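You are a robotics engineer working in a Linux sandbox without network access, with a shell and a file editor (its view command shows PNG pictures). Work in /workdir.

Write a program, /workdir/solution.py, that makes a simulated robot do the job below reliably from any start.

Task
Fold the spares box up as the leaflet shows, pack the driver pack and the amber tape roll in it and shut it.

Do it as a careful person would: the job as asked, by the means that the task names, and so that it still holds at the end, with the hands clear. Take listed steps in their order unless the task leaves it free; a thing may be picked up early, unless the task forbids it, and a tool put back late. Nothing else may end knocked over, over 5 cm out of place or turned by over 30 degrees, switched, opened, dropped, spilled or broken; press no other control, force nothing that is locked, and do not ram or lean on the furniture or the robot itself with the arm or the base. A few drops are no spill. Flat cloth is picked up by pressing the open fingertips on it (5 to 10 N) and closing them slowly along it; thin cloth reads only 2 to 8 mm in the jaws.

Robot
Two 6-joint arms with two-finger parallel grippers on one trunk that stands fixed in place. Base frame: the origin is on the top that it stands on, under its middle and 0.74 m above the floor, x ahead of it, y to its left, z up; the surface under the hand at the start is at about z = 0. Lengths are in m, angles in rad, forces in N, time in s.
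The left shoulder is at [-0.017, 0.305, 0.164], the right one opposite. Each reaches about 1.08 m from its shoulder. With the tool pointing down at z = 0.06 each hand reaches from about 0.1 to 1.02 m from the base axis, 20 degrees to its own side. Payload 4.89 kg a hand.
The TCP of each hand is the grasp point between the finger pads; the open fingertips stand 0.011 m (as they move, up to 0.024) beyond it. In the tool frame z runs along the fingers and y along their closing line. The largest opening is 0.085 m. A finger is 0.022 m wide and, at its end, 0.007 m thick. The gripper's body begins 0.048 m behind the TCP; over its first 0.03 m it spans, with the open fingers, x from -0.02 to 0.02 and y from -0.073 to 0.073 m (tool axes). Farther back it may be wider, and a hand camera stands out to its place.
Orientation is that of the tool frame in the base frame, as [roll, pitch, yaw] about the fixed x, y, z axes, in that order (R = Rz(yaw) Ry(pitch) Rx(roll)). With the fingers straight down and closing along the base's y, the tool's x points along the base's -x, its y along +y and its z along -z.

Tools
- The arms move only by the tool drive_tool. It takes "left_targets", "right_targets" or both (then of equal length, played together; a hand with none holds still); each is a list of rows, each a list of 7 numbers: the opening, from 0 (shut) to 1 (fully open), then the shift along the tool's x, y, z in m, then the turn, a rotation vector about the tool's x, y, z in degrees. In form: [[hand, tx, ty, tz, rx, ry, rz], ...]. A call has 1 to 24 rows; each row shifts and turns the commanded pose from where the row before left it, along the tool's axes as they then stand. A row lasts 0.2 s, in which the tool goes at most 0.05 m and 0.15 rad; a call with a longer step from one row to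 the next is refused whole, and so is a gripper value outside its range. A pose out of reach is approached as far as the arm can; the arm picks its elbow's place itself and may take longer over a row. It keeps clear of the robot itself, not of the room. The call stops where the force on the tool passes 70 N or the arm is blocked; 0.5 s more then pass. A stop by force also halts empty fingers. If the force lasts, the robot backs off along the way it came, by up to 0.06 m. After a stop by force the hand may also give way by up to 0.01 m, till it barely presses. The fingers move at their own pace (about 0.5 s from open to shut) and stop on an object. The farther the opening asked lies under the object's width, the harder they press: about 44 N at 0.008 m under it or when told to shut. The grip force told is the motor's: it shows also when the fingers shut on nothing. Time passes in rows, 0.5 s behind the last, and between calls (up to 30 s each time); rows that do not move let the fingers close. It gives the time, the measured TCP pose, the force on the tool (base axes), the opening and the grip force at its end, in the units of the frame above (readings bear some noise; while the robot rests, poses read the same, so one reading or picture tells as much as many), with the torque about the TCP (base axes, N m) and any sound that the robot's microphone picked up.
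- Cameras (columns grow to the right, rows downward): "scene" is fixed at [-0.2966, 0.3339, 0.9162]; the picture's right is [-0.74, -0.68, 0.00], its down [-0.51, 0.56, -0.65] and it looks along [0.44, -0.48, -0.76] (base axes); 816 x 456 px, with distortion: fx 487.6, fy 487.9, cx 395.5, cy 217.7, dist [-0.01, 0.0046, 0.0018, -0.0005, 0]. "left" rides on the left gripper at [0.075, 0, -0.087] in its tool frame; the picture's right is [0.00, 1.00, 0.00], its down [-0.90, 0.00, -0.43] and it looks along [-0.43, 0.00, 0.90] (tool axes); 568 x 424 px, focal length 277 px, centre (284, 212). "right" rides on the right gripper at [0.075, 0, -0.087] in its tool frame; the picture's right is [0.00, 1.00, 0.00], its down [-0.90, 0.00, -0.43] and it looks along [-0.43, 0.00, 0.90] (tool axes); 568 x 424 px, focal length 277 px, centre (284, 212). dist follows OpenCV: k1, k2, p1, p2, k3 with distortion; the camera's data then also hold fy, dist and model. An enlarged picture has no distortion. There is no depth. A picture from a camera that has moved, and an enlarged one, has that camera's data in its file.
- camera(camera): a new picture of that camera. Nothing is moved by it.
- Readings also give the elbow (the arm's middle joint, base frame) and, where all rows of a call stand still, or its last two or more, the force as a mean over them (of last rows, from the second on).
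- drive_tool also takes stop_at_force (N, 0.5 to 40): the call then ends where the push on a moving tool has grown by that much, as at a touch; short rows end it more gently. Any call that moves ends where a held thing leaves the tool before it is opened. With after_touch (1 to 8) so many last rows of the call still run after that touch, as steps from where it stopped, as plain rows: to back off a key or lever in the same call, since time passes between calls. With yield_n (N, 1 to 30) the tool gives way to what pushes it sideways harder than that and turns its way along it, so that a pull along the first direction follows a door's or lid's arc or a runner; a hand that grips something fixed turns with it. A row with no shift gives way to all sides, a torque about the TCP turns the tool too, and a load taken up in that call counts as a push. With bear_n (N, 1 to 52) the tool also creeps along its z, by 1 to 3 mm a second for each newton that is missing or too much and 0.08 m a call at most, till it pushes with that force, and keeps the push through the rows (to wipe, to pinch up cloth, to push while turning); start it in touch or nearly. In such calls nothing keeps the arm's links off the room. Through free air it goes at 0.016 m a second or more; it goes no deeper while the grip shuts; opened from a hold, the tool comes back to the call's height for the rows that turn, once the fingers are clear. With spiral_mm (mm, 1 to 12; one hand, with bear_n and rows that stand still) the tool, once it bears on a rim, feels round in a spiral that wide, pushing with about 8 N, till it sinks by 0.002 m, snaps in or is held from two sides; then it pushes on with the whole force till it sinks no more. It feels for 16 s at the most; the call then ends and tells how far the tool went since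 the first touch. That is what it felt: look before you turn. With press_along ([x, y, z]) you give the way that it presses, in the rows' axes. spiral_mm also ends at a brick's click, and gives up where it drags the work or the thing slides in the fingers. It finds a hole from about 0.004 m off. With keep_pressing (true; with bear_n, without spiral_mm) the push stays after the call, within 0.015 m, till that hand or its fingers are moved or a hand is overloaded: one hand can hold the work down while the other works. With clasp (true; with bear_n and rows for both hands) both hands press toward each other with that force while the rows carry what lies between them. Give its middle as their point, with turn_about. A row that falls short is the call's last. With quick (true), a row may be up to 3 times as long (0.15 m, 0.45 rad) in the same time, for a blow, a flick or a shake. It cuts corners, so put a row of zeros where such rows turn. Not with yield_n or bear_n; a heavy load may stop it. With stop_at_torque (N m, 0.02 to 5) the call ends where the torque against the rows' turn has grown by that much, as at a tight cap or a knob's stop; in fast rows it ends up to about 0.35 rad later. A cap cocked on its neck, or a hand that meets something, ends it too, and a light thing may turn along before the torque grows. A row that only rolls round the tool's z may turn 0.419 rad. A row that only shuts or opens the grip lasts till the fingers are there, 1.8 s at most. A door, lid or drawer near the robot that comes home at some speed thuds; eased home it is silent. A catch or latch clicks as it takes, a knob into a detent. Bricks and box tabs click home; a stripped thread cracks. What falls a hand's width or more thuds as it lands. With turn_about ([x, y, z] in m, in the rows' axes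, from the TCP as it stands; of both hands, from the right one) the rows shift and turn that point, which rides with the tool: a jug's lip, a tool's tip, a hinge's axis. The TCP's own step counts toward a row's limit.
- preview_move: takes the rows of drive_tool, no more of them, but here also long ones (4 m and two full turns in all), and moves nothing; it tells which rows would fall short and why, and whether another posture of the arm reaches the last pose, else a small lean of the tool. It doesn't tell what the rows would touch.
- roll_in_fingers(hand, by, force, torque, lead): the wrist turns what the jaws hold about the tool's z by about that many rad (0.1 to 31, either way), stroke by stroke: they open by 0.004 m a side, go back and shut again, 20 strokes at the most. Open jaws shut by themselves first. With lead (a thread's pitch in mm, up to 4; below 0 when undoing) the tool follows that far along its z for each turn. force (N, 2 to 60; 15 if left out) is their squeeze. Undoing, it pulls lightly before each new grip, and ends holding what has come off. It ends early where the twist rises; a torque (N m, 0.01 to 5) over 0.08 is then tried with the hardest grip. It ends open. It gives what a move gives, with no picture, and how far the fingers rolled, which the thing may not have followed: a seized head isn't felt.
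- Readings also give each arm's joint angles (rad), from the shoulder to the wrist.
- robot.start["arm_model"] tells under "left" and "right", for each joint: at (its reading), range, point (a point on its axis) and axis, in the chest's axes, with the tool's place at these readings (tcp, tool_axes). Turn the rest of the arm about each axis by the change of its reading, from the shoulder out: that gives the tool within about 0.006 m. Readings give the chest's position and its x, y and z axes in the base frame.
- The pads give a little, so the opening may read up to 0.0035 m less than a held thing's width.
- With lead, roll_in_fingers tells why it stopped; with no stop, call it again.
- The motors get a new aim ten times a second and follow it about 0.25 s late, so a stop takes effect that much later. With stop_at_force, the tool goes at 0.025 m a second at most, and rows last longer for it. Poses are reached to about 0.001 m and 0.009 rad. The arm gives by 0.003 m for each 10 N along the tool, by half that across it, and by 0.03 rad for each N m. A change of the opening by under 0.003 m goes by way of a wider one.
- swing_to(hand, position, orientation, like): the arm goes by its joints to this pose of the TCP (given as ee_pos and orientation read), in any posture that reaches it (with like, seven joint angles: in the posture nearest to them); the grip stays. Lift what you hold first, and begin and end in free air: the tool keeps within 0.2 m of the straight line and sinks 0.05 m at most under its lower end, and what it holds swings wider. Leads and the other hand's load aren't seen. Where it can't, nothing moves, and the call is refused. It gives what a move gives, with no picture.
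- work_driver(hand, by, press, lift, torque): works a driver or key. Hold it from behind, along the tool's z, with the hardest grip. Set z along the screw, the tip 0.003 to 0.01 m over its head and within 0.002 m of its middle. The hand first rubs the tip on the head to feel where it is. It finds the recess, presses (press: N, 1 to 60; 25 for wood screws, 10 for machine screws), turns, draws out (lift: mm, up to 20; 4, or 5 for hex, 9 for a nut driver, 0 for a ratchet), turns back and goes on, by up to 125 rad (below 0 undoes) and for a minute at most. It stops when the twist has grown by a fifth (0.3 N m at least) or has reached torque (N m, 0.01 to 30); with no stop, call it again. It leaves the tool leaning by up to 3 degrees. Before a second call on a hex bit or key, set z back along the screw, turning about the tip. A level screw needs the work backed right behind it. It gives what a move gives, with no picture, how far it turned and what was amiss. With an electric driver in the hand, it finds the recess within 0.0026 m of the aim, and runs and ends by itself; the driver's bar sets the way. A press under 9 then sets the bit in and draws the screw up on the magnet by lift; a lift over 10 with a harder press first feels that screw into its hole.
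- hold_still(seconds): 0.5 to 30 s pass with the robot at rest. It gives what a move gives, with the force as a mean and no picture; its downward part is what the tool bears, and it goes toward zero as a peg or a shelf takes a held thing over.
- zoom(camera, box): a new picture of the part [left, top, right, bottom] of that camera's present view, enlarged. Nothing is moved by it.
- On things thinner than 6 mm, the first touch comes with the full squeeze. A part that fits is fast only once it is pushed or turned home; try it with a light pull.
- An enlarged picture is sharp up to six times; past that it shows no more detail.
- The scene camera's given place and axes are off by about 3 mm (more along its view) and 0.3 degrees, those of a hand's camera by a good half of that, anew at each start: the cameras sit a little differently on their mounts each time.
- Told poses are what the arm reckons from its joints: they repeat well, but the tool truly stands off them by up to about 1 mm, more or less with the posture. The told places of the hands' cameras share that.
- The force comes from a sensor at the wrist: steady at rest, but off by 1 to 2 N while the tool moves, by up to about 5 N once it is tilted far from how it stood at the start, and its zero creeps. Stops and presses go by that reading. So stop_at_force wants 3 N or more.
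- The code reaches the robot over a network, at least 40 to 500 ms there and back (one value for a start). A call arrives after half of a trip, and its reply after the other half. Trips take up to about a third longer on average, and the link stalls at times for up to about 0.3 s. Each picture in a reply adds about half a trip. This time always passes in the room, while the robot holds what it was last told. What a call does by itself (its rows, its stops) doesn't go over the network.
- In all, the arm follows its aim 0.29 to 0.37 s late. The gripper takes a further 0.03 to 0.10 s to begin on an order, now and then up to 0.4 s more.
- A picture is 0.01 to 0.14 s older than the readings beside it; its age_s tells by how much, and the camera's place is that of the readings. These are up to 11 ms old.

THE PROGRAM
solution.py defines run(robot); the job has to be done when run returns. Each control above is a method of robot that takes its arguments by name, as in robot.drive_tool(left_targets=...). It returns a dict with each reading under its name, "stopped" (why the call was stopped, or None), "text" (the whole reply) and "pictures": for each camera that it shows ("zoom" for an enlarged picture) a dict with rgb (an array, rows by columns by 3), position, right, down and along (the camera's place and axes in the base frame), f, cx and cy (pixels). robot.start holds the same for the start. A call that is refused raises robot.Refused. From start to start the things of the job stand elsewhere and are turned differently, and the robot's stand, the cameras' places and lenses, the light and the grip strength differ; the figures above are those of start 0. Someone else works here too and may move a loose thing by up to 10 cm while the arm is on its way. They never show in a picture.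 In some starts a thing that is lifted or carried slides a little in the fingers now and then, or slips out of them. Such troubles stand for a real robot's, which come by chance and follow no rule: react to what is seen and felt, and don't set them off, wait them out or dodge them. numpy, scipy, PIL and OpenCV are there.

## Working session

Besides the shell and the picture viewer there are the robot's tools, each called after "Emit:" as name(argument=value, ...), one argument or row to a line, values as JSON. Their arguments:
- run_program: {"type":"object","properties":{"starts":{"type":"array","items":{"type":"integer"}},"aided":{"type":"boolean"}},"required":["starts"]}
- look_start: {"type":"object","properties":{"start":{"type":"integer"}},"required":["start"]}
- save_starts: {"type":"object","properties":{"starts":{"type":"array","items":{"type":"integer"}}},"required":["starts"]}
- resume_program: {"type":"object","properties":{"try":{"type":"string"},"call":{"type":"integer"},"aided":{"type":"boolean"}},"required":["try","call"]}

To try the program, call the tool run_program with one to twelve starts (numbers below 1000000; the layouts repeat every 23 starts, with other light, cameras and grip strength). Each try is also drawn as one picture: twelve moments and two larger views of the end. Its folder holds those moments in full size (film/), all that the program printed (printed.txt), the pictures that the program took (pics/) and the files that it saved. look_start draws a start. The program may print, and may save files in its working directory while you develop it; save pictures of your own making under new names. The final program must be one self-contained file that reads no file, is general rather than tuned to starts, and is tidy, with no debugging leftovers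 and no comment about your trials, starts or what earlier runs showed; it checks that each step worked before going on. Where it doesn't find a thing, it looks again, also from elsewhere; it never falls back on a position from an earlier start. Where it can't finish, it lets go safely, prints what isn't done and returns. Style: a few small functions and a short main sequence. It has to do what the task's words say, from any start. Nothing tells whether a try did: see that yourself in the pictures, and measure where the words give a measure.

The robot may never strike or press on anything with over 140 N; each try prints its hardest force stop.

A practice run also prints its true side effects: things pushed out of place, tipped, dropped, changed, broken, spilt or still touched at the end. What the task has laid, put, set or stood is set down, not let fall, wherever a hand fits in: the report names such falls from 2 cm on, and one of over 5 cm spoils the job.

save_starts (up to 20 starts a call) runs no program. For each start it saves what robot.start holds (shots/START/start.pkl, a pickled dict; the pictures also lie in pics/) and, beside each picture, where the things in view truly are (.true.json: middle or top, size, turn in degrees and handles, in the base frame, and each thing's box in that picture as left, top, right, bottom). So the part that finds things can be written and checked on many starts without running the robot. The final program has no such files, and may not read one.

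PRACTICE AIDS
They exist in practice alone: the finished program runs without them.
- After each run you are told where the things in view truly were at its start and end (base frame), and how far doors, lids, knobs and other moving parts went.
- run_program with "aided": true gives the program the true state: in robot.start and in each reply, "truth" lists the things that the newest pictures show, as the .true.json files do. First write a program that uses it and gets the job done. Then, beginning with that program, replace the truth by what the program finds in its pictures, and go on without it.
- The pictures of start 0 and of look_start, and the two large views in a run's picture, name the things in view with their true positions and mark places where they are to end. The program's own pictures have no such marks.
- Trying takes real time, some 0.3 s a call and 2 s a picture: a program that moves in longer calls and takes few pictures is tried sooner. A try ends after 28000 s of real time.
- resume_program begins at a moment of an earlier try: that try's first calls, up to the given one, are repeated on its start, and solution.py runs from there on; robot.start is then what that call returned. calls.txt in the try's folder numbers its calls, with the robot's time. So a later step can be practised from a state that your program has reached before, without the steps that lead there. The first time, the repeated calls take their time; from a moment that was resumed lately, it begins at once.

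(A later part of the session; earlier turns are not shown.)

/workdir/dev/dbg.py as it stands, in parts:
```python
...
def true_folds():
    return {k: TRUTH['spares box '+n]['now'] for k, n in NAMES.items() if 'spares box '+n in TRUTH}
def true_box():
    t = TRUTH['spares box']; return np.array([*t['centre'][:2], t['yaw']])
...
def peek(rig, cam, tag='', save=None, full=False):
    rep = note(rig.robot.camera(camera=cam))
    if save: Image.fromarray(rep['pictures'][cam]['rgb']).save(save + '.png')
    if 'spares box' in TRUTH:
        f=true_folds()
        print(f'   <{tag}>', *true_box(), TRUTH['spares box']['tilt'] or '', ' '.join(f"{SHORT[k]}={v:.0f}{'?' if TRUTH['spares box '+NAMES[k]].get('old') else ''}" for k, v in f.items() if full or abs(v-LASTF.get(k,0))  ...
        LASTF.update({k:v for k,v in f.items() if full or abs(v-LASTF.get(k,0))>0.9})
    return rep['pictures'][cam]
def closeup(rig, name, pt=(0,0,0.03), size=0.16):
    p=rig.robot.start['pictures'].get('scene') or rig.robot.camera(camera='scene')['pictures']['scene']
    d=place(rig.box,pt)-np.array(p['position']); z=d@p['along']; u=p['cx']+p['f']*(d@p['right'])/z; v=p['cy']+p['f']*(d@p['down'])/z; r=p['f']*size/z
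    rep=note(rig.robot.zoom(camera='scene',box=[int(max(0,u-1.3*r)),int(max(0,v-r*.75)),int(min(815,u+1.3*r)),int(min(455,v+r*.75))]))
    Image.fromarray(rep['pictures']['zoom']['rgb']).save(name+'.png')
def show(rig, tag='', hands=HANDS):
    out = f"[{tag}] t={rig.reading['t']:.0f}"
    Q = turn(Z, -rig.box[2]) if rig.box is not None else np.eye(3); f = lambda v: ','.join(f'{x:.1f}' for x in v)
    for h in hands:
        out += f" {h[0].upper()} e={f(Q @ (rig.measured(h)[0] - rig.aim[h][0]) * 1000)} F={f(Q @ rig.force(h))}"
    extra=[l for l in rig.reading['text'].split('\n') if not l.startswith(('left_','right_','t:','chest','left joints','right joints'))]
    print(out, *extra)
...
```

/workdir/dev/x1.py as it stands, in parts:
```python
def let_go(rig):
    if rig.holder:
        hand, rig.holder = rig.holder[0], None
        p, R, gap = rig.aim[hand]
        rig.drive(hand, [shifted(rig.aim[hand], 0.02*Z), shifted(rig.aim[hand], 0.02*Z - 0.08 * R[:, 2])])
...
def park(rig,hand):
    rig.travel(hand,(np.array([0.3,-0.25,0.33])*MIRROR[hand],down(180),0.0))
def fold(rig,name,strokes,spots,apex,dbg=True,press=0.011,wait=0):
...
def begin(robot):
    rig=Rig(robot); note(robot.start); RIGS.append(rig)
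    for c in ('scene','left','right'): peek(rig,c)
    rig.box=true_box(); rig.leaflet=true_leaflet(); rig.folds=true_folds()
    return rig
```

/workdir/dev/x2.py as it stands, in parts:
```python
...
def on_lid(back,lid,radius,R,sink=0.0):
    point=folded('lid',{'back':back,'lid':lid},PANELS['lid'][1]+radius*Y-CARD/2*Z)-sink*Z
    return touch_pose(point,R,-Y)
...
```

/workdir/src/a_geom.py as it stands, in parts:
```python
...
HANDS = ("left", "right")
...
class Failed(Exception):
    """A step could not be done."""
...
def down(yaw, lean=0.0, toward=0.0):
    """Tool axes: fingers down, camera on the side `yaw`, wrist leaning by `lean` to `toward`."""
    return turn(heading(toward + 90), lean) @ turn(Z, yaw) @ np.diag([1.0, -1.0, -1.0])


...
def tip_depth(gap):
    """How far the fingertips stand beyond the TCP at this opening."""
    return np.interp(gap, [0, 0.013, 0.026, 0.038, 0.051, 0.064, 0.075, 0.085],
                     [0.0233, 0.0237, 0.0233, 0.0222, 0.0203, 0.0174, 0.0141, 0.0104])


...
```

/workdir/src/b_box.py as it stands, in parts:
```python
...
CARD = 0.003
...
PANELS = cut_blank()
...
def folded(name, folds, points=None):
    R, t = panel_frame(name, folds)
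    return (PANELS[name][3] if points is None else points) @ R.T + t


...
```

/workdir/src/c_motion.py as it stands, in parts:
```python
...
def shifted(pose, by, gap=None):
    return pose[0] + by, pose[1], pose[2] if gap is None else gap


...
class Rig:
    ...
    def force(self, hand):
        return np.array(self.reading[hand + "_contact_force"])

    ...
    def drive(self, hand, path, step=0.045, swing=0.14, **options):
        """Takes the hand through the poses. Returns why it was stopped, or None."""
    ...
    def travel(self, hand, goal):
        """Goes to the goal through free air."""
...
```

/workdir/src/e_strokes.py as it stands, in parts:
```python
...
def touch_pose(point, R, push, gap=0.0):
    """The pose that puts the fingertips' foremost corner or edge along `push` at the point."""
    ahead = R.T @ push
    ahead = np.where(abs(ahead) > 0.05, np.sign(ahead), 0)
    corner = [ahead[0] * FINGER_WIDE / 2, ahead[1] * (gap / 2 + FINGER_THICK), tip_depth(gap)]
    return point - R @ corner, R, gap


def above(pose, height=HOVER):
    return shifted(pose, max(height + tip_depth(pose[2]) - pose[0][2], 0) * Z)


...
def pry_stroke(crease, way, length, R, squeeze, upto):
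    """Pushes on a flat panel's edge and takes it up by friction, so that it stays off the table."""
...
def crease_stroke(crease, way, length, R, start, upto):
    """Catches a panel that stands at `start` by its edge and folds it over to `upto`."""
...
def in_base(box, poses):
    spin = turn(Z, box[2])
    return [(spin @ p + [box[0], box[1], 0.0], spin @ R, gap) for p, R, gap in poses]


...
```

```bash
cd /workdir && cat dev/dbg.py dev/x1.py dev/x2.py dev/e16.py dev/zz.py dev/b dev/l
```

```text
# ---- development aids
import builtins, time, pickle
from PIL import Image
np.set_printoptions(precision=4, suppress=True, linewidth=200)
def print(*a):
    with open('log.txt', 'a') as f: builtins.print(*a, file=f)
TRUTH = {}
NAMES = {'side-':'left side','side+':'right side','front ear-':'left front ear','front ear+':'right front ear','back ear-':'left back ear','back ear+':'right back ear','front':'front wall','rim':'wall top','inner':'inner wall','back':'back wall','lid':'lid','wing-':'left lid wing','wing+':'right lid wing','flap':'lid flap'}
SHORT = dict(zip(NAMES,'S- S+ FE- FE+ BE- BE+ FR RIM IN BK LID W- W+ FL'.split()))
def note(rep):
    for t in TRUTH.values(): t['old']=1
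    for t in rep.get('truth') or []: TRUTH[t['name']] = dict(t)
    return rep
def true_folds():
    return {k: TRUTH['spares box '+n]['now'] for k, n in NAMES.items() if 'spares box '+n in TRUTH}
def true_box():
    t = TRUTH['spares box']; return np.array([*t['centre'][:2], t['yaw']])
def true_leaflet():
    t = TRUTH.get('box leaflet')
    return None if t is None else np.array([*place((*t['centre'][:2], t['yaw']), [0, -0.0965, 0])[:2], t['yaw']])
LASTF={}
def peek(rig, cam, tag='', save=None, full=False):
    rep = note(rig.robot.camera(camera=cam))
    if save: Image.fromarray(rep['pictures'][cam]['rgb']).save(save + '.png')
    if 'spares box' in TRUTH:
        f=true_folds()
        print(f'   <{tag}>', *true_box(), TRUTH['spares box']['tilt'] or '', ' '.join(f"{SHORT[k]}={v:.0f}{'?' if TRUTH['spares box '+NAMES[k]].get('old') else ''}" for k, v in f.items() if full or abs(v-LASTF.get(k,0)) > 0.9))
        LASTF.update({k:v for k,v in f.items() if full or abs(v-LASTF.get(k,0))>0.9})
    return rep['pictures'][cam]
def closeup(rig, name, pt=(0,0,0.03), size=0.16):
    p=rig.robot.start['pictures'].get('scene') or rig.robot.camera(camera='scene')['pictures']['scene']
    d=place(rig.box,pt)-np.array(p['position']); z=d@p['along']; u=p['cx']+p['f']*(d@p['right'])/z; v=p['cy']+p['f']*(d@p['down'])/z; r=p['f']*size/z
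    rep=note(rig.robot.zoom(camera='scene',box=[int(max(0,u-1.3*r)),int(max(0,v-r*.75)),int(min(815,u+1.3*r)),int(min(455,v+r*.75))]))
    Image.fromarray(rep['pictures']['zoom']['rgb']).save(name+'.png')
def show(rig, tag='', hands=HANDS):
    out = f"[{tag}] t={rig.reading['t']:.0f}"
    Q = turn(Z, -rig.box[2]) if rig.box is not None else np.eye(3); f = lambda v: ','.join(f'{x:.1f}' for x in v)
    for h in hands:
        out += f" {h[0].upper()} e={f(Q @ (rig.measured(h)[0] - rig.aim[h][0]) * 1000)} F={f(Q @ rig.force(h))}"
    extra=[l for l in rig.reading['text'].split('\n') if not l.startswith(('left_','right_','t:','chest','left joints','right joints'))]
    print(out, *extra)
RIGS=[]
def let_go(rig):
    if rig.holder:
        hand, rig.holder = rig.holder[0], None
        p, R, gap = rig.aim[hand]
        rig.drive(hand, [shifted(rig.aim[hand], 0.02*Z), shifted(rig.aim[hand], 0.02*Z - 0.08 * R[:, 2])])
def hold(rig, hand, pose, press=0.011):
    if rig.holder and rig.holder[0]==hand and np.linalg.norm(rig.holder[1][0]-pose[0])<0.008 and np.linalg.norm(angle_between(rig.holder[1],pose))<0.1: return
    let_go(rig)
    hov=shifted(pose, 0.01*Z-0.08*pose[1][:,2])
    if gaps(poses_spheres(hand,[hov,pose]),rig.spheres(other(hand))).min()<0.02 or rig.route(hand,hov) is None: park(rig,other(hand))
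    rig.travel(hand, hov)
    rig.drive(hand, [shifted(pose,0.01*Z), shifted(pose,0.002*Z), shifted(pose,-0.002*Z), shifted(pose,-0.007*Z), shifted(pose,-press*Z)])
    rig.holder=(hand,pose)
def park(rig,hand):
    rig.travel(hand,(np.array([0.3,-0.25,0.33])*MIRROR[hand],down(180),0.0))
def fold(rig,name,strokes,spots,apex,dbg=True,press=0.011,wait=0):
    t0=time.time()
    things=np.concatenate([box_spheres(rig.box,rig.folds),box_spheres(rig.box,{**rig.folds,**apex})])
    c,hand,stroke,pose=plan_fold(rig,rig.box,list(strokes),hold_poses(spots),things)
    print('##',name,hand,round(c,3),local(rig.box,pose[0]),round(time.time()-t0,1))
    hold(rig,other(hand),pose,press)
    rig.travel(hand,in_base(rig.box,stroke[0][0])[0])
    for i,(leg,step) in enumerate(stroke):
        rig.drive(hand,in_base(rig.box,leg),step)
        if i==len(stroke)-2 and wait: rig.reading=rig.robot.hold_still(seconds=wait)
        if i==len(stroke)-2 or dbg>1: show(rig,i); peek(rig,hand,'apex')
    peek(rig,hand,'rest',save=name); rig.folds=true_folds(); 
def begin(robot):
    rig=Rig(robot); note(robot.start); RIGS.append(rig)
    for c in ('scene','left','right'): peek(rig,c)
    rig.box=true_box(); rig.leaflet=true_leaflet(); rig.folds=true_folds()
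    return rig
PROFILE=np.array([[0,0,0],[0,0.007,0],[0,0.0125,0.007]])
def on_inner(front, over, radius, yaw, lean=0, gap=0.0, slack=None, sink=0, rim=None):
    rim=over/2 if rim is None else rim
    F,t=panel_frame('inner',{'front':front,'rim':rim,'inner':over-rim})
    point=F@(PANELS['inner'][1]-radius*Y-CARD/2*Z)+t-sink*Z
    R=down(yaw,lean,-90); T=turn(X,lean); prof=PROFILE@T.T
    point=np.maximum(point-prof[np.argmax(prof@F[:,2])],[-1,-1,0.004])
    if slack is not None: gap=(point[1]+0.0832+slack)/T[1,1]
    return point-gap/2*T[:,1]-tip_depth(gap)*R[:,2],R,gap
def right_strokes(s):
    for yaw in range(0,360,90):
      for y in (-0.06,-0.03):
        R=down(yaw); half=0.011 if yaw%180==0 else 0.0125
        at=lambda out:(np.array([s*(0.0878+half+out),y,0.036+tip_depth(0)]),R,0.0)
        yield [([above(at(0.024)),at(0.024)],0.04),([at(-0.002)]*3,0.01),([at(0.012),above(at(0.012))],0.04)]
def front_strokes():
  for yaw in (0,180):
    R=down(yaw); G=0.055
    out=touch_pose(np.array([0,-0.2,0.004]),R,Y)
    st=pry_stroke(np.array([0,-0.137,CARD/2]),-Y,0.0505,R,0.006,60)
    st+=[([out]+[on_inner(a,b,0.046,yaw,sink=0.008) for a,b in [(0,20),(10,35),(25,45)]]+[on_inner(a,b,r,yaw) for a,b,r in [(45,45,0.036),(65,42,0.028),(86,42,0.02)]],0.012)]
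    st+=[([on_inner(a,b,r,yaw,rim=c) for a,b,r,c in L],0.005) for L in ([(90,55,0.019,25),(90,70,0.019,35)],[(90,88,0.019,52)])]
    e=st[-1][0][-1]
    st+=[([shifted(e,-d*Z)],0.005) for d in (0.008,0.014,0.02)]
    st+=[([e]+[on_inner(a,b,r,yaw) for a,b,r in [(80,80,0.022),(65,75,0.03),(45,60,0.04),(30,50,0.04)]],0.02)]
    st+=[([shifted(st[-1][0][-1],0.03*Z-0.01*Y),on_inner(30,55,0.04,yaw,30,G)],0.03)]
    st+=[([on_inner(a,b,0.04,yaw,30,G) for a,b in [(45,62),(60,70),(75,75),(85,85)]],0.012)]
    st+=[([on_inner(90,b,r,yaw,l,slack=s) for b,r,l,s in L],0.008) for L in ([(95,0.036,30,0.002),(110,0.036,30,0),(122,0.036,28,0)],[(134,0.036,23,0),(145,0.036,18,0)],[(155,0.036,12,0),(165,0.036,7,0)],[(172,0.036,3,0),(179,0.036,0,0)])]
    e=st[-1][0][-1]
    st+=[([shifted(e,0*Z,0.0)]*3,0.01),([shifted(e,-0.012*Z,0.0)]*2,0.005),([shifted(e,0*Z,0.03)]*2,0.01),([shifted(e,0.08*Z,0.03)],0.03)]
    yield st
def shift_tray(rig,hand,goal,yaw=0):
    g=lambda gap,z:(np.array([0,-0.0783,z+tip_depth(0.01)]),down(yaw),gap)
    rig.travel(hand,in_base(rig.box,[g(0.035,0.085)])[0])
    rig.drive(hand,in_base(rig.box,[g(0.035,0.025),g(0.0,0.025),g(0.0,0.026)]))
    rig.drive(hand,[in_base(rig.box+(np.array(goal)-rig.box)*k,[g(0.0,0.026)])[0] for k in np.linspace(0,1,6)],0.02,0.06); rig.box=np.array(goal)
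    rig.drive(hand,in_base(rig.box,[g(0.0,0.025),g(0.035,0.025),g(0.035,0.085)])); peek(rig,hand); rig.box=true_box()
def on_lid(back,lid,radius,R,sink=0.0):
    point=folded('lid',{'back':back,'lid':lid},PANELS['lid'][1]+radius*Y-CARD/2*Z)-sink*Z
    return touch_pose(point,R,-Y)
def lift_strokes(flap=99):
    for yaw in (0,180):
        def at(back,gap,out=0.0):
            point=folded('flap',{'back':back,'flap':flap},PANELS['flap'][1]+(0.014+out)*Y)
            R=down(yaw,back+flap-90,-90)
            return point-tip_depth(0)*R[:,2],R,gap
        yield [([at(0,0.03,0.06),at(0,0.03)],0.03),([at(0,0.0)]+[at(a,0.0) for a in range(5,41,5)],0.03),([at(40,0.03),at(40,0.03,0.02)],0.03)]
def shut_strokes():
    for yaw in (90,270):
        R=down(yaw)
        out=touch_pose(np.array([0,0.3,0.006]),R,-Y)
        st=[([above(out,0.12),out],0.04),([on_lid(a,0,0.153,R,0.014) for a in (6,12,20,30,45,60)],0.02),([on_lid(a,0,0.153,R,0.014) for a in (70,80,89)],0.02)]
        st+=[([on_lid(89,a,0.138,R) for a in L],0.012) for L in ((10,),(20,),(30,))]
        yield st
def on_flap(lid,flap,d,R,back=88):
    point=folded('flap',{'back':back,'lid':lid+90-back,'flap':flap},PANELS['flap'][1]+d*Y-CARD/2*Z)
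    return touch_pose(point,R,Y)
def side_hold(rig,hand,s,yaw=90):
    tw=0 if s>0 else 180
    R=down(tw+yaw,25,tw)
    pose=in_base(rig.box,[touch_pose(np.array([s*0.085,0.0,0.0537]),R,-s*X)])[0]; ax=pose[1][:,2]
    rig.travel(hand,shifted(pose,-0.04*ax))
    rig.drive(hand,[shifted(pose,0.004*Z),shifted(pose,-0.007*Z)],0.005); rig.holder=(hand,pose)
def run(robot):
    rig=begin(robot)
    if rig.folds.get('flap',0)<10:
        for h in HANDS: rig.aim[h]=shifted(rig.aim[h],0*Z,0.0)
        rig.holder=('left',rig.aim['left']); let_go(rig); park(rig,'right')
        shift_tray(rig,'left',(0.28,0.04,180))
        for s,m in ((1,'+'),(-1,'-')):
            fold(rig,'wing'+m,fold_strokes('wing'+m,160,(-0.02,0.0)),[(-s*0.055,0.21),(-s*0.04,0.18)],{'wing'+m:150},wait=12); rig.box=true_box()
        fold(rig,'flap',fold_strokes('flap',108,(-0.02,0,0.02)),[(0,0.15),(0,0.12)],{'flap':108}); rig.box=true_box()
        let_go(rig)
        for h in HANDS: park(rig,h)
        closeup(rig,'y')
    hand='right'
    side_hold(rig,'left',1); show(rig,'hold'); peek(rig,'left',save='l00'); rig.box=true_box()
    R=down(90)
    st=pry_stroke(np.array([0,0.0817,CARD/2]),Y,0.2054,R,0.005,45)[:2]
    st[1]=(st[1][0],0.012)
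    out=touch_pose(np.array([0,0.33,0.006]),R,-Y)
    st[0]=([above(out),out],0.04)
    st+=[([shifted(out,0.1*Z)],0.015),([out]+[on_lid(a,0,0.153,R,0.014) for a in (6,12,20,30,45,60)],0.02),([on_lid(a,0,0.153,R,0.014) for a in (70,80,89)],0.02)]
    st+=[([shifted(on_lid(89,a,0.138,R),-0.03*X) for a in L],0.012) for L in ((10,20,30),(40,50))]
    st+=[([shifted(on_flap(a,f,d,R),-0.03*X) for a,f,d in L],0.008) for L in ([(56,60,0.0)],[(57,68,0.022)],[(63,80,0.024)],[(68,95,0.024)],[(72,103,0.024)],[(76,102,0.024)],[(79,100,0.024)])]
    e=st[-1][0][-1]
    st+=[([shifted(e,-0.012*Y),shifted(e,-0.012*Y+0.06*Z)],0.01)]
    st+=[([shifted(on_lid(89,a,0.14,R),-0.03*X) for a in L],0.01) for L in ((66,82),(88,),(93,),(95,))]
    st+=[([shifted(st[-1][0][-1],0.08*Z)],0.01)]
    print('gap',gaps(poses_spheres(hand,in_base(rig.box,[p for l,_ in st for p in l])),rig.spheres('left')).min())
    rig.travel(hand,in_base(rig.box,st[0][0])[0])
    for i,(leg,step) in enumerate(st):
        stop=rig.drive(hand,in_base(rig.box,leg),step); show(rig,i); peek(rig,hand,save=f'r{i:02d}')
        if i>0: peek(rig,'left',save=f'l{i:02d}')
        if stop or np.linalg.norm(rig.force(hand))>30: return
    let_go(rig)
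    for h in HANDS: park(rig,h)
    closeup(rig,'z',(0,0.0,0.02),0.18); peek(rig,'left',full=True)
_run=run
def run(robot):
    import traceback
    try: _run(robot)
    except Exception as e:
        print(traceback.format_exc()[-900:]); r=robot.hold_still(seconds=0.5)
        rig=RIGS[-1]; print(rig.reading['text'])
        for h in HANDS: print(h,'aim',rig.aim[h][0],joints_for(h,*rig.aim[h][:2]))
#!/bin/bash
cd /workdir; cat src/*.py dev/dbg.py $(for x in "$@"; do echo dev/$x.py; done) > solution.py; python3 -m py_compile solution.py
#!/bin/bash
# show log of the newest run(s)
n=${1:-1}
for d in $(ls -d /workdir/runs/* | sort -t/ -k4 -n | tail -$n); do echo "## $d"; cat $d/log.txt; done
```

Emit:
resume_program(
  try="023_start4",
  call=178,
  aided=true,
)

```text
start 4: the program ran to its end; ended at 525 s after 126 calls; force stops 0; side effects: none; picture: runs/033_start4/film.png
truly, at the start (base frame, m): spares box middle [0.248, -0.04, 0.002], turned 160.0 degrees; spares box inside top [0.248, -0.042, 0.003], turned 160.0 degrees; amber tape roll middle [0.004, 0.179, 0.008], turned 50.0 degrees; box leaflet middle [0.564, -0.037, 0.133], turned -85.0 degrees; spares box left front ear middle [0.39, 0.022, 0.002], turned to -0.0 degrees (shut 90.0, open 0.0); spares box left side middle [0.354, -0.079, 0.002], turned to 0.0 degrees (shut 90.0, open 0.0); spares box left back ear middle [0.317, -0.179, 0.002], turned to 0.0 degrees (shut 90.0, open 0.0); spares box front wall middle [0.285, 0.06, 0.002], turned to -0.0 degrees (shut 90.0, open 0.0); spares box wall top middle [0.295, 0.087, 0.002], turned to -0.0 degrees (shut 90.0, open 0.0); spares box inner wall middle [0.305, 0.114, 0.002], turned to -0.0 degrees (shut 90.0, open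 0.0); spares box left lid wing middle [0.271, -0.275, 0.002], turned to 0.0 degrees (shut 90.0, open 0.0); spares box back wall middle [0.211, -0.141, 0.002], turned to -0.0 degrees (shut 90.0, open 0.0)
truly, at the end (base frame, m): spares box middle [0.288, 0.076, 0.002], turned 179.0 degrees; driver pack middle [0.224, 0.221, 0.009], turned 68.0 degrees; spares box inside top [0.288, 0.075, 0.003], turned 179.0 degrees; amber tape roll middle [0.004, 0.179, 0.008], turned 50.0 degrees; spares box wall top middle [0.29, 0.155, 0.053], turned to 90.6 degrees (shut 90.0, open 0.0); spares box lid flap middle [0.281, -0.222, 0.018], turned to 52.0 degrees (shut 90.0, open 0.0); spares box front wall middle [0.29, 0.158, 0.027], turned to 89.4 degrees (shut 90.0, open 0.0); spares box inner wall middle [0.29, 0.151, 0.027], turned to 88.6 degrees (shut 90.0, open 0.0); spares box left front ear middle [0.347, 0.153, 0.027], turned to 89.6 degrees (shut 90.0, open 0.0); spares box right front ear middle [0.232, 0.156, 0.027], turned to 89.6 degrees (shut 90.0, open 0.0); spares box left lid wing middle [0.364, -0.138, 0.021], turned to 92.8 degrees (shut 90.0, open 0.0); spares box right lid wing middle [0.202, -0.134, 0.021], turned to 91.1 degrees (shut 90.0, open 0.0); spares box lid middle [0.283, -0.133, 0.002], turned to -0.0 degrees (shut 90.0, open 0.0); spares box left side middle [0.375, 0.074, 0.027], turned to 89.3 degrees (shut 90.0, open 0.0); spares box right side middle [0.201, 0.078, 0.027], turned to 89.3 degrees (shut 90.0, open 0.0); spares box left back ear middle [0.344, -0.003, 0.027], turned to 90.4 degrees (shut 90.0, open 0.0)
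truly, parts that move: spares box left front ear turns from 90 (shut) to 0 (open) degrees: -0 at the start, -0 to 89.6 on the way, 89.6 at the end; spares box left side turns from 90 (shut) to 0 (open) degrees: 0 at the start, 0 to 89.5 on the way, 89.3 at the end; spares box left back ear turns from 90 (shut) to 0 (open) degrees: 0 at the start, 0 to 90.7 on the way, 90.4 at the end; spares box front wall turns from 90 (shut) to 0 (open) degrees: -0 at the start, -0 to 89.7 on the way, 89.4 at the end; spares box wall top turns from 90 (shut) to 0 (open) degrees: -0 at the start, -0 to 92.1 on the way, 90.6 at the end; spares box inner wall turns from 90 (shut) to 0 (open) degrees: -0 at the start, -0 to 88.6 on the way, 88.6 at the end; spares box left lid wing turns from 90 (shut) to 0 (open) degrees: 0 at the start, 0 to 155.3 on the way, 92.8 at the end; spares box back wall turns from 90 (shut) to 0 (open) degrees: -0 at the start, -0.2 to 0.2 on the way, 0 at the end
```

```bash
cd /workdir && dev/l; cat dev/e9.py dev/e10.py dev/e11.py dev/e13.py dev/m.py
```

```text
## /workdir/runs/033_start4
   <> 0.254 -0.042 161.0  S-=89 S+=89 FE-=90 BE-=91 BE+=90 FR=89 RIM=92 IN=87
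   <> 0.254 -0.042 161.0  
   <> 0.254 -0.042 161.0  
   <> 0.28 0.04 180.0  RIM=91 IN=88
## wing+ right 0.032 [-0.0566  0.2084  0.0272] 0.1
[4] t=367 L e=-3.2,1.0,9.0 F=-6.7,-0.4,19.8 R e=0.3,-0.3,2.1 F=0.8,0.7,4.4
   <apex> 0.286 0.039 179.0  W+=153
   <rest> 0.286 0.039 179.0  W+=91
## wing- left 0.014 [0.0385 0.18   0.0287] 0.1
[4] t=404 L e=0.4,0.1,2.1 F=-1.3,-0.9,3.6 R e=1.3,-0.9,10.3 F=6.5,1.3,29.2
   <apex> 0.285 0.041 179.0  W-=155
   <rest> 0.285 0.041 179.0  W-=93
## flap right 0.026 [0.     0.1178 0.0272] 0.1
[4] t=428 L e=-0.3,-1.6,8.7 F=0.8,-8.2,21.2 R e=0.3,0.4,0.7 F=-1.5,3.9,1.9
   <apex> 0.285 0.042 179.0  FL=104
   <rest> 0.285 0.042 179.0  FL=52
[hold] t=449 L e=0.2,-0.5,1.0 F=0.0,-0.6,-1.2 R e=0.2,-0.4,0.7 F=-0.7,0.4,-0.3
   <> 0.287 0.042 179.0  FE+=90
gap 0.04520836489083613
[0] t=454 L e=0.1,-0.4,1.2 F=0.0,-0.8,-1.1 R e=0.4,0.3,0.9 F=0.2,0.5,0.5
   <> 0.287 0.042 179.0  
[1] t=461 L e=0.1,-0.4,1.2 F=0.2,-1.1,-1.2 R e=0.3,-0.6,0.3 F=-0.1,0.7,0.3
   <> 0.288 0.076 179.0  
   <> 0.288 0.076 179.0  
[2] t=464 L e=0.1,-0.4,1.2 F=0.0,-0.8,-1.1 R e=0.2,-0.8,0.1 F=-0.3,-0.2,0.0
   <> 0.288 0.076 179.0  
   <> 0.288 0.076 179.0  
[3] t=469 L e=0.1,-0.5,1.2 F=0.4,-0.9,-1.3 R e=0.4,-0.8,-0.1 F=-0.0,0.2,0.0
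   <> 0.288 0.076 179.0  
   <> 0.288 0.076 179.0  
[4] t=472 L e=0.1,-0.5,1.2 F=0.0,-0.8,-1.5 R e=0.2,-0.4,-0.6 F=-0.2,0.6,0.4
   <> 0.288 0.076 179.0  
   <> 0.288 0.076 179.0  
[5] t=476 L e=0.1,-0.4,1.2 F=0.1,-0.8,-1.5 R e=0.6,-1.3,-1.1 F=0.5,1.2,0.3
   <> 0.288 0.076 179.0  
   <> 0.288 0.076 179.0  
[6] t=478 L e=0.1,-0.4,1.2 F=0.3,-0.9,-1.2 R e=0.5,-0.7,-1.1 F=0.5,0.4,1.0
   <> 0.288 0.076 179.0  
   <> 0.288 0.076 179.0  
[7] t=481 L e=0.1,-0.4,1.2 F=0.2,-0.9,-1.4 R e=0.9,-0.4,-1.3 F=-0.9,1.0,0.2
   <> 0.288 0.076 179.0  
   <> 0.288 0.076 179.0  
[8] t=483 L e=0.1,-0.4,1.2 F=0.1,-0.8,-1.4 R e=0.6,-0.1,-0.7 F=-0.4,0.6,1.1
   <> 0.288 0.076 179.0  
   <> 0.288 0.076 179.0  
[9] t=485 L e=0.1,-0.4,1.2 F=0.2,-0.7,-1.4 R e=0.4,-0.9,-1.6 F=-0.1,0.2,0.2
   <> 0.288 0.076 179.0  
   <> 0.288 0.076 179.0  
[10] t=487 L e=0.1,-0.4,1.2 F=0.4,-0.9,-1.2 R e=0.8,-1.0,-0.9 F=-0.2,-0.0,0.5
   <> 0.288 0.076 179.0  
   <> 0.288 0.076 179.0  
[11] t=489 L e=0.1,-0.4,1.2 F=0.2,-0.8,-1.4 R e=1.1,-0.4,-1.7 F=0.0,-0.1,0.9
   <> 0.288 0.076 179.0  
   <> 0.288 0.076 179.0  
[12] t=491 L e=0.1,-0.4,1.2 F=0.1,-0.8,-1.5 R e=0.9,-0.4,-1.4 F=0.2,0.2,-0.1
   <> 0.288 0.076 179.0  
   <> 0.288 0.076 179.0  
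[13] t=492 L e=0.1,-0.4,1.2 F=0.3,-0.8,-1.5 R e=0.5,-0.1,-1.5 F=-0.0,0.2,0.8
   <> 0.288 0.076 179.0  
   <> 0.288 0.076 179.0  
[14] t=496 L e=0.1,-0.4,1.2 F=0.1,-0.7,-1.3 R e=1.0,-0.3,-1.1 F=-0.2,0.5,0.1
   <> 0.288 0.076 179.0  
   <> 0.288 0.076 179.0  
[15] t=499 L e=0.1,-0.4,1.2 F=0.2,-0.7,-1.1 R e=0.6,-0.1,-1.6 F=0.1,0.8,0.6
   <> 0.288 0.076 179.0  
   <> 0.288 0.076 179.0  
[16] t=501 L e=0.1,-0.4,1.2 F=0.1,-0.8,-1.4 R e=0.9,-0.3,-1.5 F=-0.0,0.8,0.3
   <> 0.288 0.076 179.0  
   <> 0.288 0.076 179.0  
[17] t=503 L e=0.1,-0.4,1.2 F=0.1,-0.5,-1.2 R e=0.7,-0.6,-1.1 F=-0.2,1.1,0.2
   <> 0.288 0.076 179.0  
   <> 0.288 0.076 179.0  
[18] t=504 L e=0.1,-0.4,1.2 F=0.5,-0.8,-1.4 R e=0.7,-0.6,-1.6 F=-0.2,0.5,0.5
   <> 0.288 0.076 179.0  
   <> 0.288 0.076 179.0  
[19] t=507 L e=0.1,-0.4,1.2 F=0.1,-0.7,-1.3 R e=1.0,-0.1,-1.5 F=0.2,0.0,-0.5
   <> 0.288 0.076 179.0  
   <> 0.288 0.076 179.0  
   <> 0.288 0.076 179.0  S-=89 S+=89 FE-=90 FE+=90 BE-=90 BE+=90? FR=89 RIM=91 IN=89 BK=0? LID=-0 W-=93 W+=91 FL=52
def run(robot):
    rig=begin(robot)
    for h in HANDS: rig.drive(h,[above(rig.aim[h],0.35)])
    for h in HANDS: park(rig,h)
    for s,m in ((-1,'-'),(1,'+')):
        fold(rig,'side'+m,fold_strokes('side'+m,148,(-0.02,0.02)),[(-s*0.055,0),(-s*0.045,0)],{'side'+m:142},wait=25); rig.box=true_box()
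    for e,end in ((-1,'front ear'),(1,'back ear')):
        for s,m in ((1,'+'),(-1,'-')):
            up=150
            fold(rig,end+m,ear_strokes(end+m,rig.folds,up),[(0,-e*0.06),(-s*0.03,-e*0.04),(0,-e*0.11)],{end+m:up}); rig.box=true_box()
    let_go(rig)
    for h in HANDS: park(rig,h)
    closeup(rig,'z'); peek(rig,'left',full=True)
def run(robot):
    rig=begin(robot)
    for s,m in ((1,'+'),(-1,'-')): fold(rig,'up'+m,right_strokes(s),[(0,0.11)],{})
    rig.box=true_box()
    things=box_spheres(rig.box,rig.folds)
    c,hand,st,pose=plan_fold(rig,rig.box,list(front_strokes()),hold_poses([(0,0.04),(0,0.055),(0,0.07)]),things)
    print('##',hand,c,local(rig.box,pose[0]))
    hold(rig,other(hand),pose,0.009)
    rig.travel(hand,in_base(rig.box,st[0][0])[0])
    for i,(leg,step) in enumerate(st):
        stop=rig.drive(hand,in_base(rig.box,leg),step); show(rig,i,[hand]); peek(rig,hand,save=f'l{i:02d}')
        if stop and 'left the tool' not in stop: return
    let_go(rig)
    for h in HANDS: park(rig,h)
    closeup(rig,'z'); peek(rig,'left',full=True)
def run(robot):
    rig=begin(robot); hand='left'
    R0=turn(Z,-rig.box[2])@rig.aim[hand][1]; yaw=0 if R0[0,0]>0 else 180
    rig.drive('right',[shifted(rig.aim['right'],-0.009*Z,0.0)]); rig.holder=('right',rig.aim['right'])
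    R=down(yaw)
    jaw=lambda gap,z,ask=None:(np.array([0,-0.0832+gap/2,z+tip_depth(gap)]),R,gap if ask is None else ask)
    st=[([on_inner(90,122,0.036,yaw,28,slack=0.003),on_inner(90,130,0.04,yaw,15,slack=0.002),jaw(0.04,0.02)],0.008),([jaw(0.04,0.006)],0.005),([jaw(g,0.006) for g in (0.035,0.03,0.025)],0.005),([jaw(g,0.006) for g in (0.02,0.015)],0.005),([jaw(0.01,0.006),jaw(0.01,0.006,0.0),jaw(0.01,0.006,0.0)],0.005),([jaw(0.01,0.006,0.03)]*2,0.005),([jaw(0.01,0.09,0.03)],0.03)]
    for i,(leg,step) in enumerate(st):
        stop=rig.drive(hand,in_base(rig.box,leg),step); show(rig,i,[hand]); print(rig.opening(hand),rig.reading['left_grasp_force']); peek(rig,hand,save=f'l{i:02d}')
        if stop and 'left the tool' not in stop: return
    closeup(rig,'z'); peek(rig,'left',full=True)
def rim_hold(rig,hand):
    R=down(-90,22,-90)
    p=np.array([0,-0.0832,0.0535])-tip_depth(0)*R[:,2]+0.005*R[:,0]
    pose=in_base(rig.box,[(p,R,0.0)])[0]; ax=pose[1][:,2]
    rig.travel(hand,shifted(pose,-0.04*ax))
    rig.drive(hand,[shifted(pose,-0.004*ax),shifted(pose,0.004*ax-0.005*Z)],0.005); rig.holder=(hand,pose)
def run(robot):
    rig=begin(robot); hand='right'
    rim_hold(rig,'left'); show(rig,'hold'); peek(rig,'left'); rig.box=true_box()
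    R=down(90)
    st=pry_stroke(np.array([0,0.0817,CARD/2]),Y,0.2054,R,0.005,45)[:2]
    st[1]=(st[1][0],0.012)
    out=touch_pose(np.array([0,0.3,0.006]),R,-Y)
    st+=[([shifted(out,0.1*Z)],0.015),([out]+[on_lid(a,0,0.153,R,0.014) for a in (6,12,20,30,45,60)],0.02),([on_lid(a,0,0.153,R,0.014) for a in (70,80,89)],0.02)]
    st+=[([on_lid(89,a,0.138,R) for a in L],0.012) for L in ((10,20,30),(40,),(50,),(60,),(70,),(75,),(80,),(85,),(90,),(93,))]
    rig.travel(hand,in_base(rig.box,st[0][0])[0])
    for i,(leg,step) in enumerate(st):
        stop=rig.drive(hand,in_base(rig.box,leg),step); show(rig,i); peek(rig,hand,save=f'r{i:02d}')
        if i>4: peek(rig,'left',save=f'l{i:02d}')
        if stop or np.linalg.norm(rig.force(hand))>30: break
    rig.drive(hand,[shifted(rig.aim[hand],0.06*Z)],0.01); peek(rig,other(hand),save='l99'); let_go(rig)
    closeup(rig,'z',(0,0.0,0.02),0.18); peek(rig,'left',full=True)
#!/usr/bin/env python3
"""montage: m.py [-c cols] [-w width] files... -> tmp/a.png ; names without / are taken from the newest run"""
import sys,glob,os
from PIL import Image, ImageDraw
a=sys.argv[1:]; cols=2; W=None; run=sorted(glob.glob('/workdir/runs/*'),key=lambda p:int(os.path.basename(p).split('_')[0]))[-1]
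while a and a[0][0]=='-':
    if a[0]=='-c': cols=int(a[1])
    if a[0]=='-w': W=int(a[1])
    if a[0]=='-r': run=glob.glob(f'/workdir/runs/{int(a[1]):03d}_*')[0]
    a=a[2:]
fs=[]
for x in a:
    fs+=sorted(glob.glob(x if x[0]=='/' else os.path.join(run,x if x.endswith('g') else x+'.png')))
ims=[Image.open(f).convert('RGB') for f in fs]
if W: ims=[i.resize((W,int(i.height*W/i.width)),Image.LANCZOS) for i in ims]
w=max(i.width for i in ims); h=max(i.height for i in ims)
out=Image.new('RGB',(w*min(cols,len(ims)),h*((len(ims)+cols-1)//cols)))
for k,(i,f) in enumerate(zip(ims,fs)):
    ImageDraw.Draw(i).text((3,3),os.path.basename(os.path.dirname(f))[:14]+' '+os.path.basename(f)[:-4],fill=(255,0,0)); out.paste(i,((k%cols)*w,(k//cols)*h))
out.save('/workdir/tmp/a.png'); print(run,len(fs),out.size)
```

```bash
cd /workdir && ls runs/033_start4 && python3 dev/m.py -c 2 y l00 r01 z
```

```text
calls.txt
film
film.png
flap.png
l00.png
l01.png
l02.png
l03.png
l04.png
l05.png
l06.png
l07.png
l08.png
l09.png
l10.png
l11.png
l12.png
l13.png
l14.png
l15.png
l16.png
l17.png
l18.png
l19.png
log.txt
pics
printed.txt
r00.png
r01.png
r02.png
r03.png
r04.png
r05.png
r06.png
r07.png
r08.png
r09.png
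r10.png
r11.png
r12.png
r13.png
r14.png
r15.png
r16.png
r17.png
r18.png
r19.png
solution.py
wing+.png
wing-.png
y.png
z.png
/workdir/runs/033_start4 4 (1632, 906)
```

View /workdir/tmp/a.png

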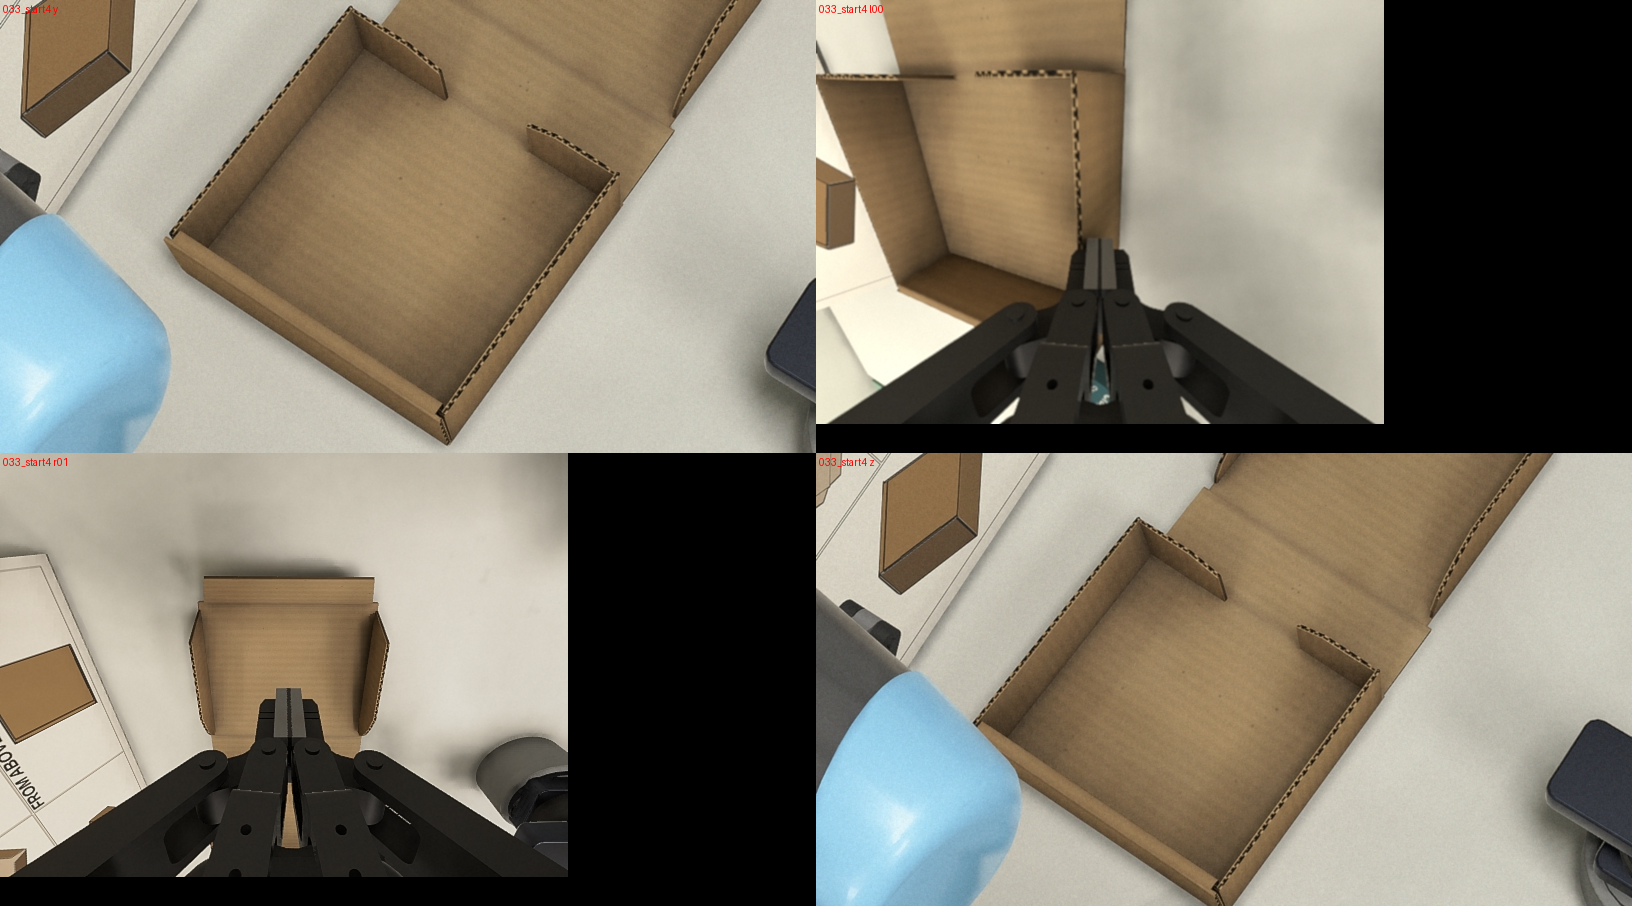

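```bash
cd /workdir && tail -3 runs/033_start4/calls.txt | cut -c1-150 && cat > dev/e17.py <<'EOF'
def on_flap(lid,flap,d,R,back=89):
    point=folded('flap',{'back':back,'lid':lid+90-back,'flap':flap},PANELS['flap'][1]+d*Y-CARD/2*Z)
    return touch_pose(point,R,Y)
def rim_hold(rig,hand):
    R=down(-90,22,-90)
    p=np.array([0,-0.0832,0.0535])-tip_depth(0)*R[:,2]+0.005*R[:,0]
    pose=in_base(rig.box,[(p,R,0.0)])[0]; ax=pose[1][:,2]
    rig.travel(hand,shifted(pose,-0.04*ax))
    rig.drive(hand,[shifted(pose,-0.004*ax),shifted(pose,0.004*ax-0.005*Z)],0.005); rig.holder=(hand,pose)
    return (p,R,0.0)
def run(robot):
    rig=begin(robot); n=[0]
    def go(hand,leg,step=0.012):
        stop=rig.drive(hand,in_base(rig.box,leg),step); show(rig,n[0]); peek(rig,'left',save=f'l{n[0]:02d}'); n[0]+=1
        if stop or np.linalg.norm(rig.force(hand))>35: raise Failed(stop)
    if rig.folds.get('flap',0)<60:
        _,crease,way,_=PANELS['flap']
        sts=[crease_stroke(crease,way,0.042,down(y),40,136) for y in (90,270)]
        for s in sts: s[0]=([above(s[0][0][0])]+s[0][0],0.03)
        fold(rig,'flap',sts,[(0,0.15),(0,0.12)],{'flap':130}); rig.box=true_box()
        let_go(rig)
        for h in HANDS: park(rig,h)
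    held=rim_hold(rig,'left'); show(rig,'hold'); peek(rig,'left'); rig.box=true_box()
    R=down(90)
    st=pry_stroke(np.array([0,0.0817,CARD/2]),Y,0.2054,down(90,30,90),0.005,45)[:2]
    out=touch_pose(np.array([0,0.32,0.006]),down(90,30,90),-Y)
    rig.travel('right',in_base(rig.box,[above(out)])[0])
    go('right',[out]+st[1][0])
    R=down(90,25,90)
    go('right',[shifted(out,0.1*Z)],0.015)
    go('right',[out]+[on_lid(a,0,0.153,R,0.014) for a in (6,12,20,30,45,60)],0.02)
    go('right',[on_lid(a,0,r,R) for a,r in ((70,0.12),(80,0.09),(89,0.07))],0.02)
    go('right',[on_lid(89,a,0.07,R) for a in (10,20,30,40,50,58)],0.01)
    closeup(rig,'a',(0,0.0,0.05),0.18)
    F=down(-90,10,-90)
    go('left',[shifted(held,0.01*Z),shifted(held,0.02*Z-0.02*Y),shifted(on_flap(58,70,0.028,F),-0.04*Y+0.015*Z),shifted(on_flap(58,70,0.028,F),-0.005*Y+0.012*Z)])
    go('left',[on_flap(60,72,0.028,F)],0.005)
    stop=touch_pose(np.array([0,0.0835,0.04]),R,-Y)
    go('right',[on_lid(88,58,r,R) for r in (0.04,0.01)]+[shifted(stop,0.015*Z),stop],0.008)
    closeup(rig,'b',(0,0.0,0.05),0.18)
    for a,f in ((63,82),(67,94),(70,103),(75,103),(78,101)):
        go('left',[on_flap(a,f,0.027,F)],0.005)
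    closeup(rig,'c',(0,0.0,0.05),0.18)
    e=on_flap(78,101,0.027,F)
    go('left',[shifted(e,-0.012*Y)],0.004)
    go('left',[shifted(e,-0.012*Y+0.06*Z)])
    top=lambda a:touch_pose(folded('lid',{'back':90,'lid':a},PANELS['lid'][1]+0.135*Y-CARD/2*Z),F,-Z)
    for L in ((66,82),(88,),(91,),(93,)): go('left',[top(a) for a in L],0.008)
    go('left',[top(60)],0.01)
    go('right',[shifted(stop,0.02*Y),shifted(stop,0.02*Y+0.08*Z)],0.01)
    rig.holder=None; rig.folds=true_folds()
    rig.reading=robot.hold_still(seconds=20); peek(rig,'left',full=True)
    for h in HANDS: park(rig,h)
    closeup(rig,'z',(0,0.0,0.02),0.18); peek(rig,'left',full=True)
EOF
dev/b x1 x2 e17 zz
```

```text
302 524.1 s camera
303 524.3 s zoom
304 524.8 s camera
```

Emit:
resume_program(
  try="033_start4",
  call=304,
  aided=true,
)

```text
start 4: the program ran to its end; ended at 636 s after 72 calls; force stops 0; side effects: none; picture: runs/034_start4/film.png
truly, at the start (base frame, m): spares box middle [0.248, -0.04, 0.002], turned 160.0 degrees; spares box inside top [0.248, -0.042, 0.003], turned 160.0 degrees; amber tape roll middle [0.004, 0.179, 0.008], turned 50.0 degrees; box leaflet middle [0.564, -0.037, 0.133], turned -85.0 degrees; spares box left front ear middle [0.39, 0.022, 0.002], turned to -0.0 degrees (shut 90.0, open 0.0); spares box left side middle [0.354, -0.079, 0.002], turned to 0.0 degrees (shut 90.0, open 0.0); spares box left back ear middle [0.317, -0.179, 0.002], turned to 0.0 degrees (shut 90.0, open 0.0); spares box front wall middle [0.285, 0.06, 0.002], turned to -0.0 degrees (shut 90.0, open 0.0); spares box wall top middle [0.295, 0.087, 0.002], turned to -0.0 degrees (shut 90.0, open 0.0); spares box inner wall middle [0.305, 0.114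, 0.002], turned to -0.0 degrees (shut 90.0, open 0.0); spares box left lid wing middle [0.271, -0.275, 0.002], turned to 0.0 degrees (shut 90.0, open 0.0); spares box back wall middle [0.211, -0.141, 0.002], turned to -0.0 degrees (shut 90.0, open 0.0)
truly, at the end (base frame, m): spares box middle [0.289, 0.075, 0.002], turned 179.0 degrees; driver pack middle [0.224, 0.221, 0.009], turned 68.0 degrees; spares box inside top [0.289, 0.074, 0.003], turned 179.0 degrees; amber tape roll middle [0.004, 0.179, 0.008], turned 50.0 degrees; spares box wall top middle [0.291, 0.154, 0.053], turned to 90.5 degrees (shut 90.0, open 0.0); spares box front wall middle [0.291, 0.157, 0.027], turned to 89.4 degrees (shut 90.0, open 0.0); spares box inner wall middle [0.291, 0.15, 0.027], turned to 88.7 degrees (shut 90.0, open 0.0); spares box right front ear middle [0.234, 0.155, 0.027], turned to 89.6 degrees (shut 90.0, open 0.0); spares box left side middle [0.376, 0.073, 0.027], turned to 89.3 degrees (shut 90.0, open 0.0); spares box right side middle [0.202, 0.078, 0.027], turned to 89.3 degrees (shut 90.0, open 0.0); spares box lid flap middle [0.282, -0.218, 0.021], turned to 68.6 degrees (shut 90.0, open 0.0); spares box left back ear middle [0.346, -0.004, 0.027], turned to 90.4 degrees (shut 90.0, open 0.0); spares box right back ear middle [0.229, -0.001, 0.027], turned to 89.7 degrees (shut 90.0, open 0.0); spares box back wall middle [0.287, -0.032, 0.002], turned to -0.0 degrees (shut 90.0, open 0.0); spares box left lid wing middle [0.365, -0.139, 0.021], turned to 92.8 degrees (shut 90.0, open 0.0); spares box right lid wing middle [0.203, -0.135, 0.021], turned to 91.1 degrees (shut 90.0, open 0.0)
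truly, parts that move: spares box left front ear turns from 90 (shut) to 0 (open) degrees: -0 at the start, -0 to 89.6 on the way, 89.6 at the end; spares box left side turns from 90 (shut) to 0 (open) degrees: 0 at the start, 0 to 89.5 on the way, 89.3 at the end; spares box left back ear turns from 90 (shut) to 0 (open) degrees: 0 at the start, 0 to 90.7 on the way, 90.4 at the end; spares box front wall turns from 90 (shut) to 0 (open) degrees: -0 at the start, -0 to 90.5 on the way, 89.4 at the end; spares box wall top turns from 90 (shut) to 0 (open) degrees: -0 at the start, -0 to 92.1 on the way, 90.5 at the end; spares box inner wall turns from 90 (shut) to 0 (open) degrees: -0 at the start, -0 to 88.7 on the way, 88.7 at the end; spares box left lid wing turns from 90 (shut) to 0 (open) degrees: 0 at the start, 0 to 155.3 on the way, 92.8 at the end; spares box back wall turns from 90 (shut) to 0 (open) degrees: -0 at the start, -0.2 to 0.2 on the way, -0 at the end
```

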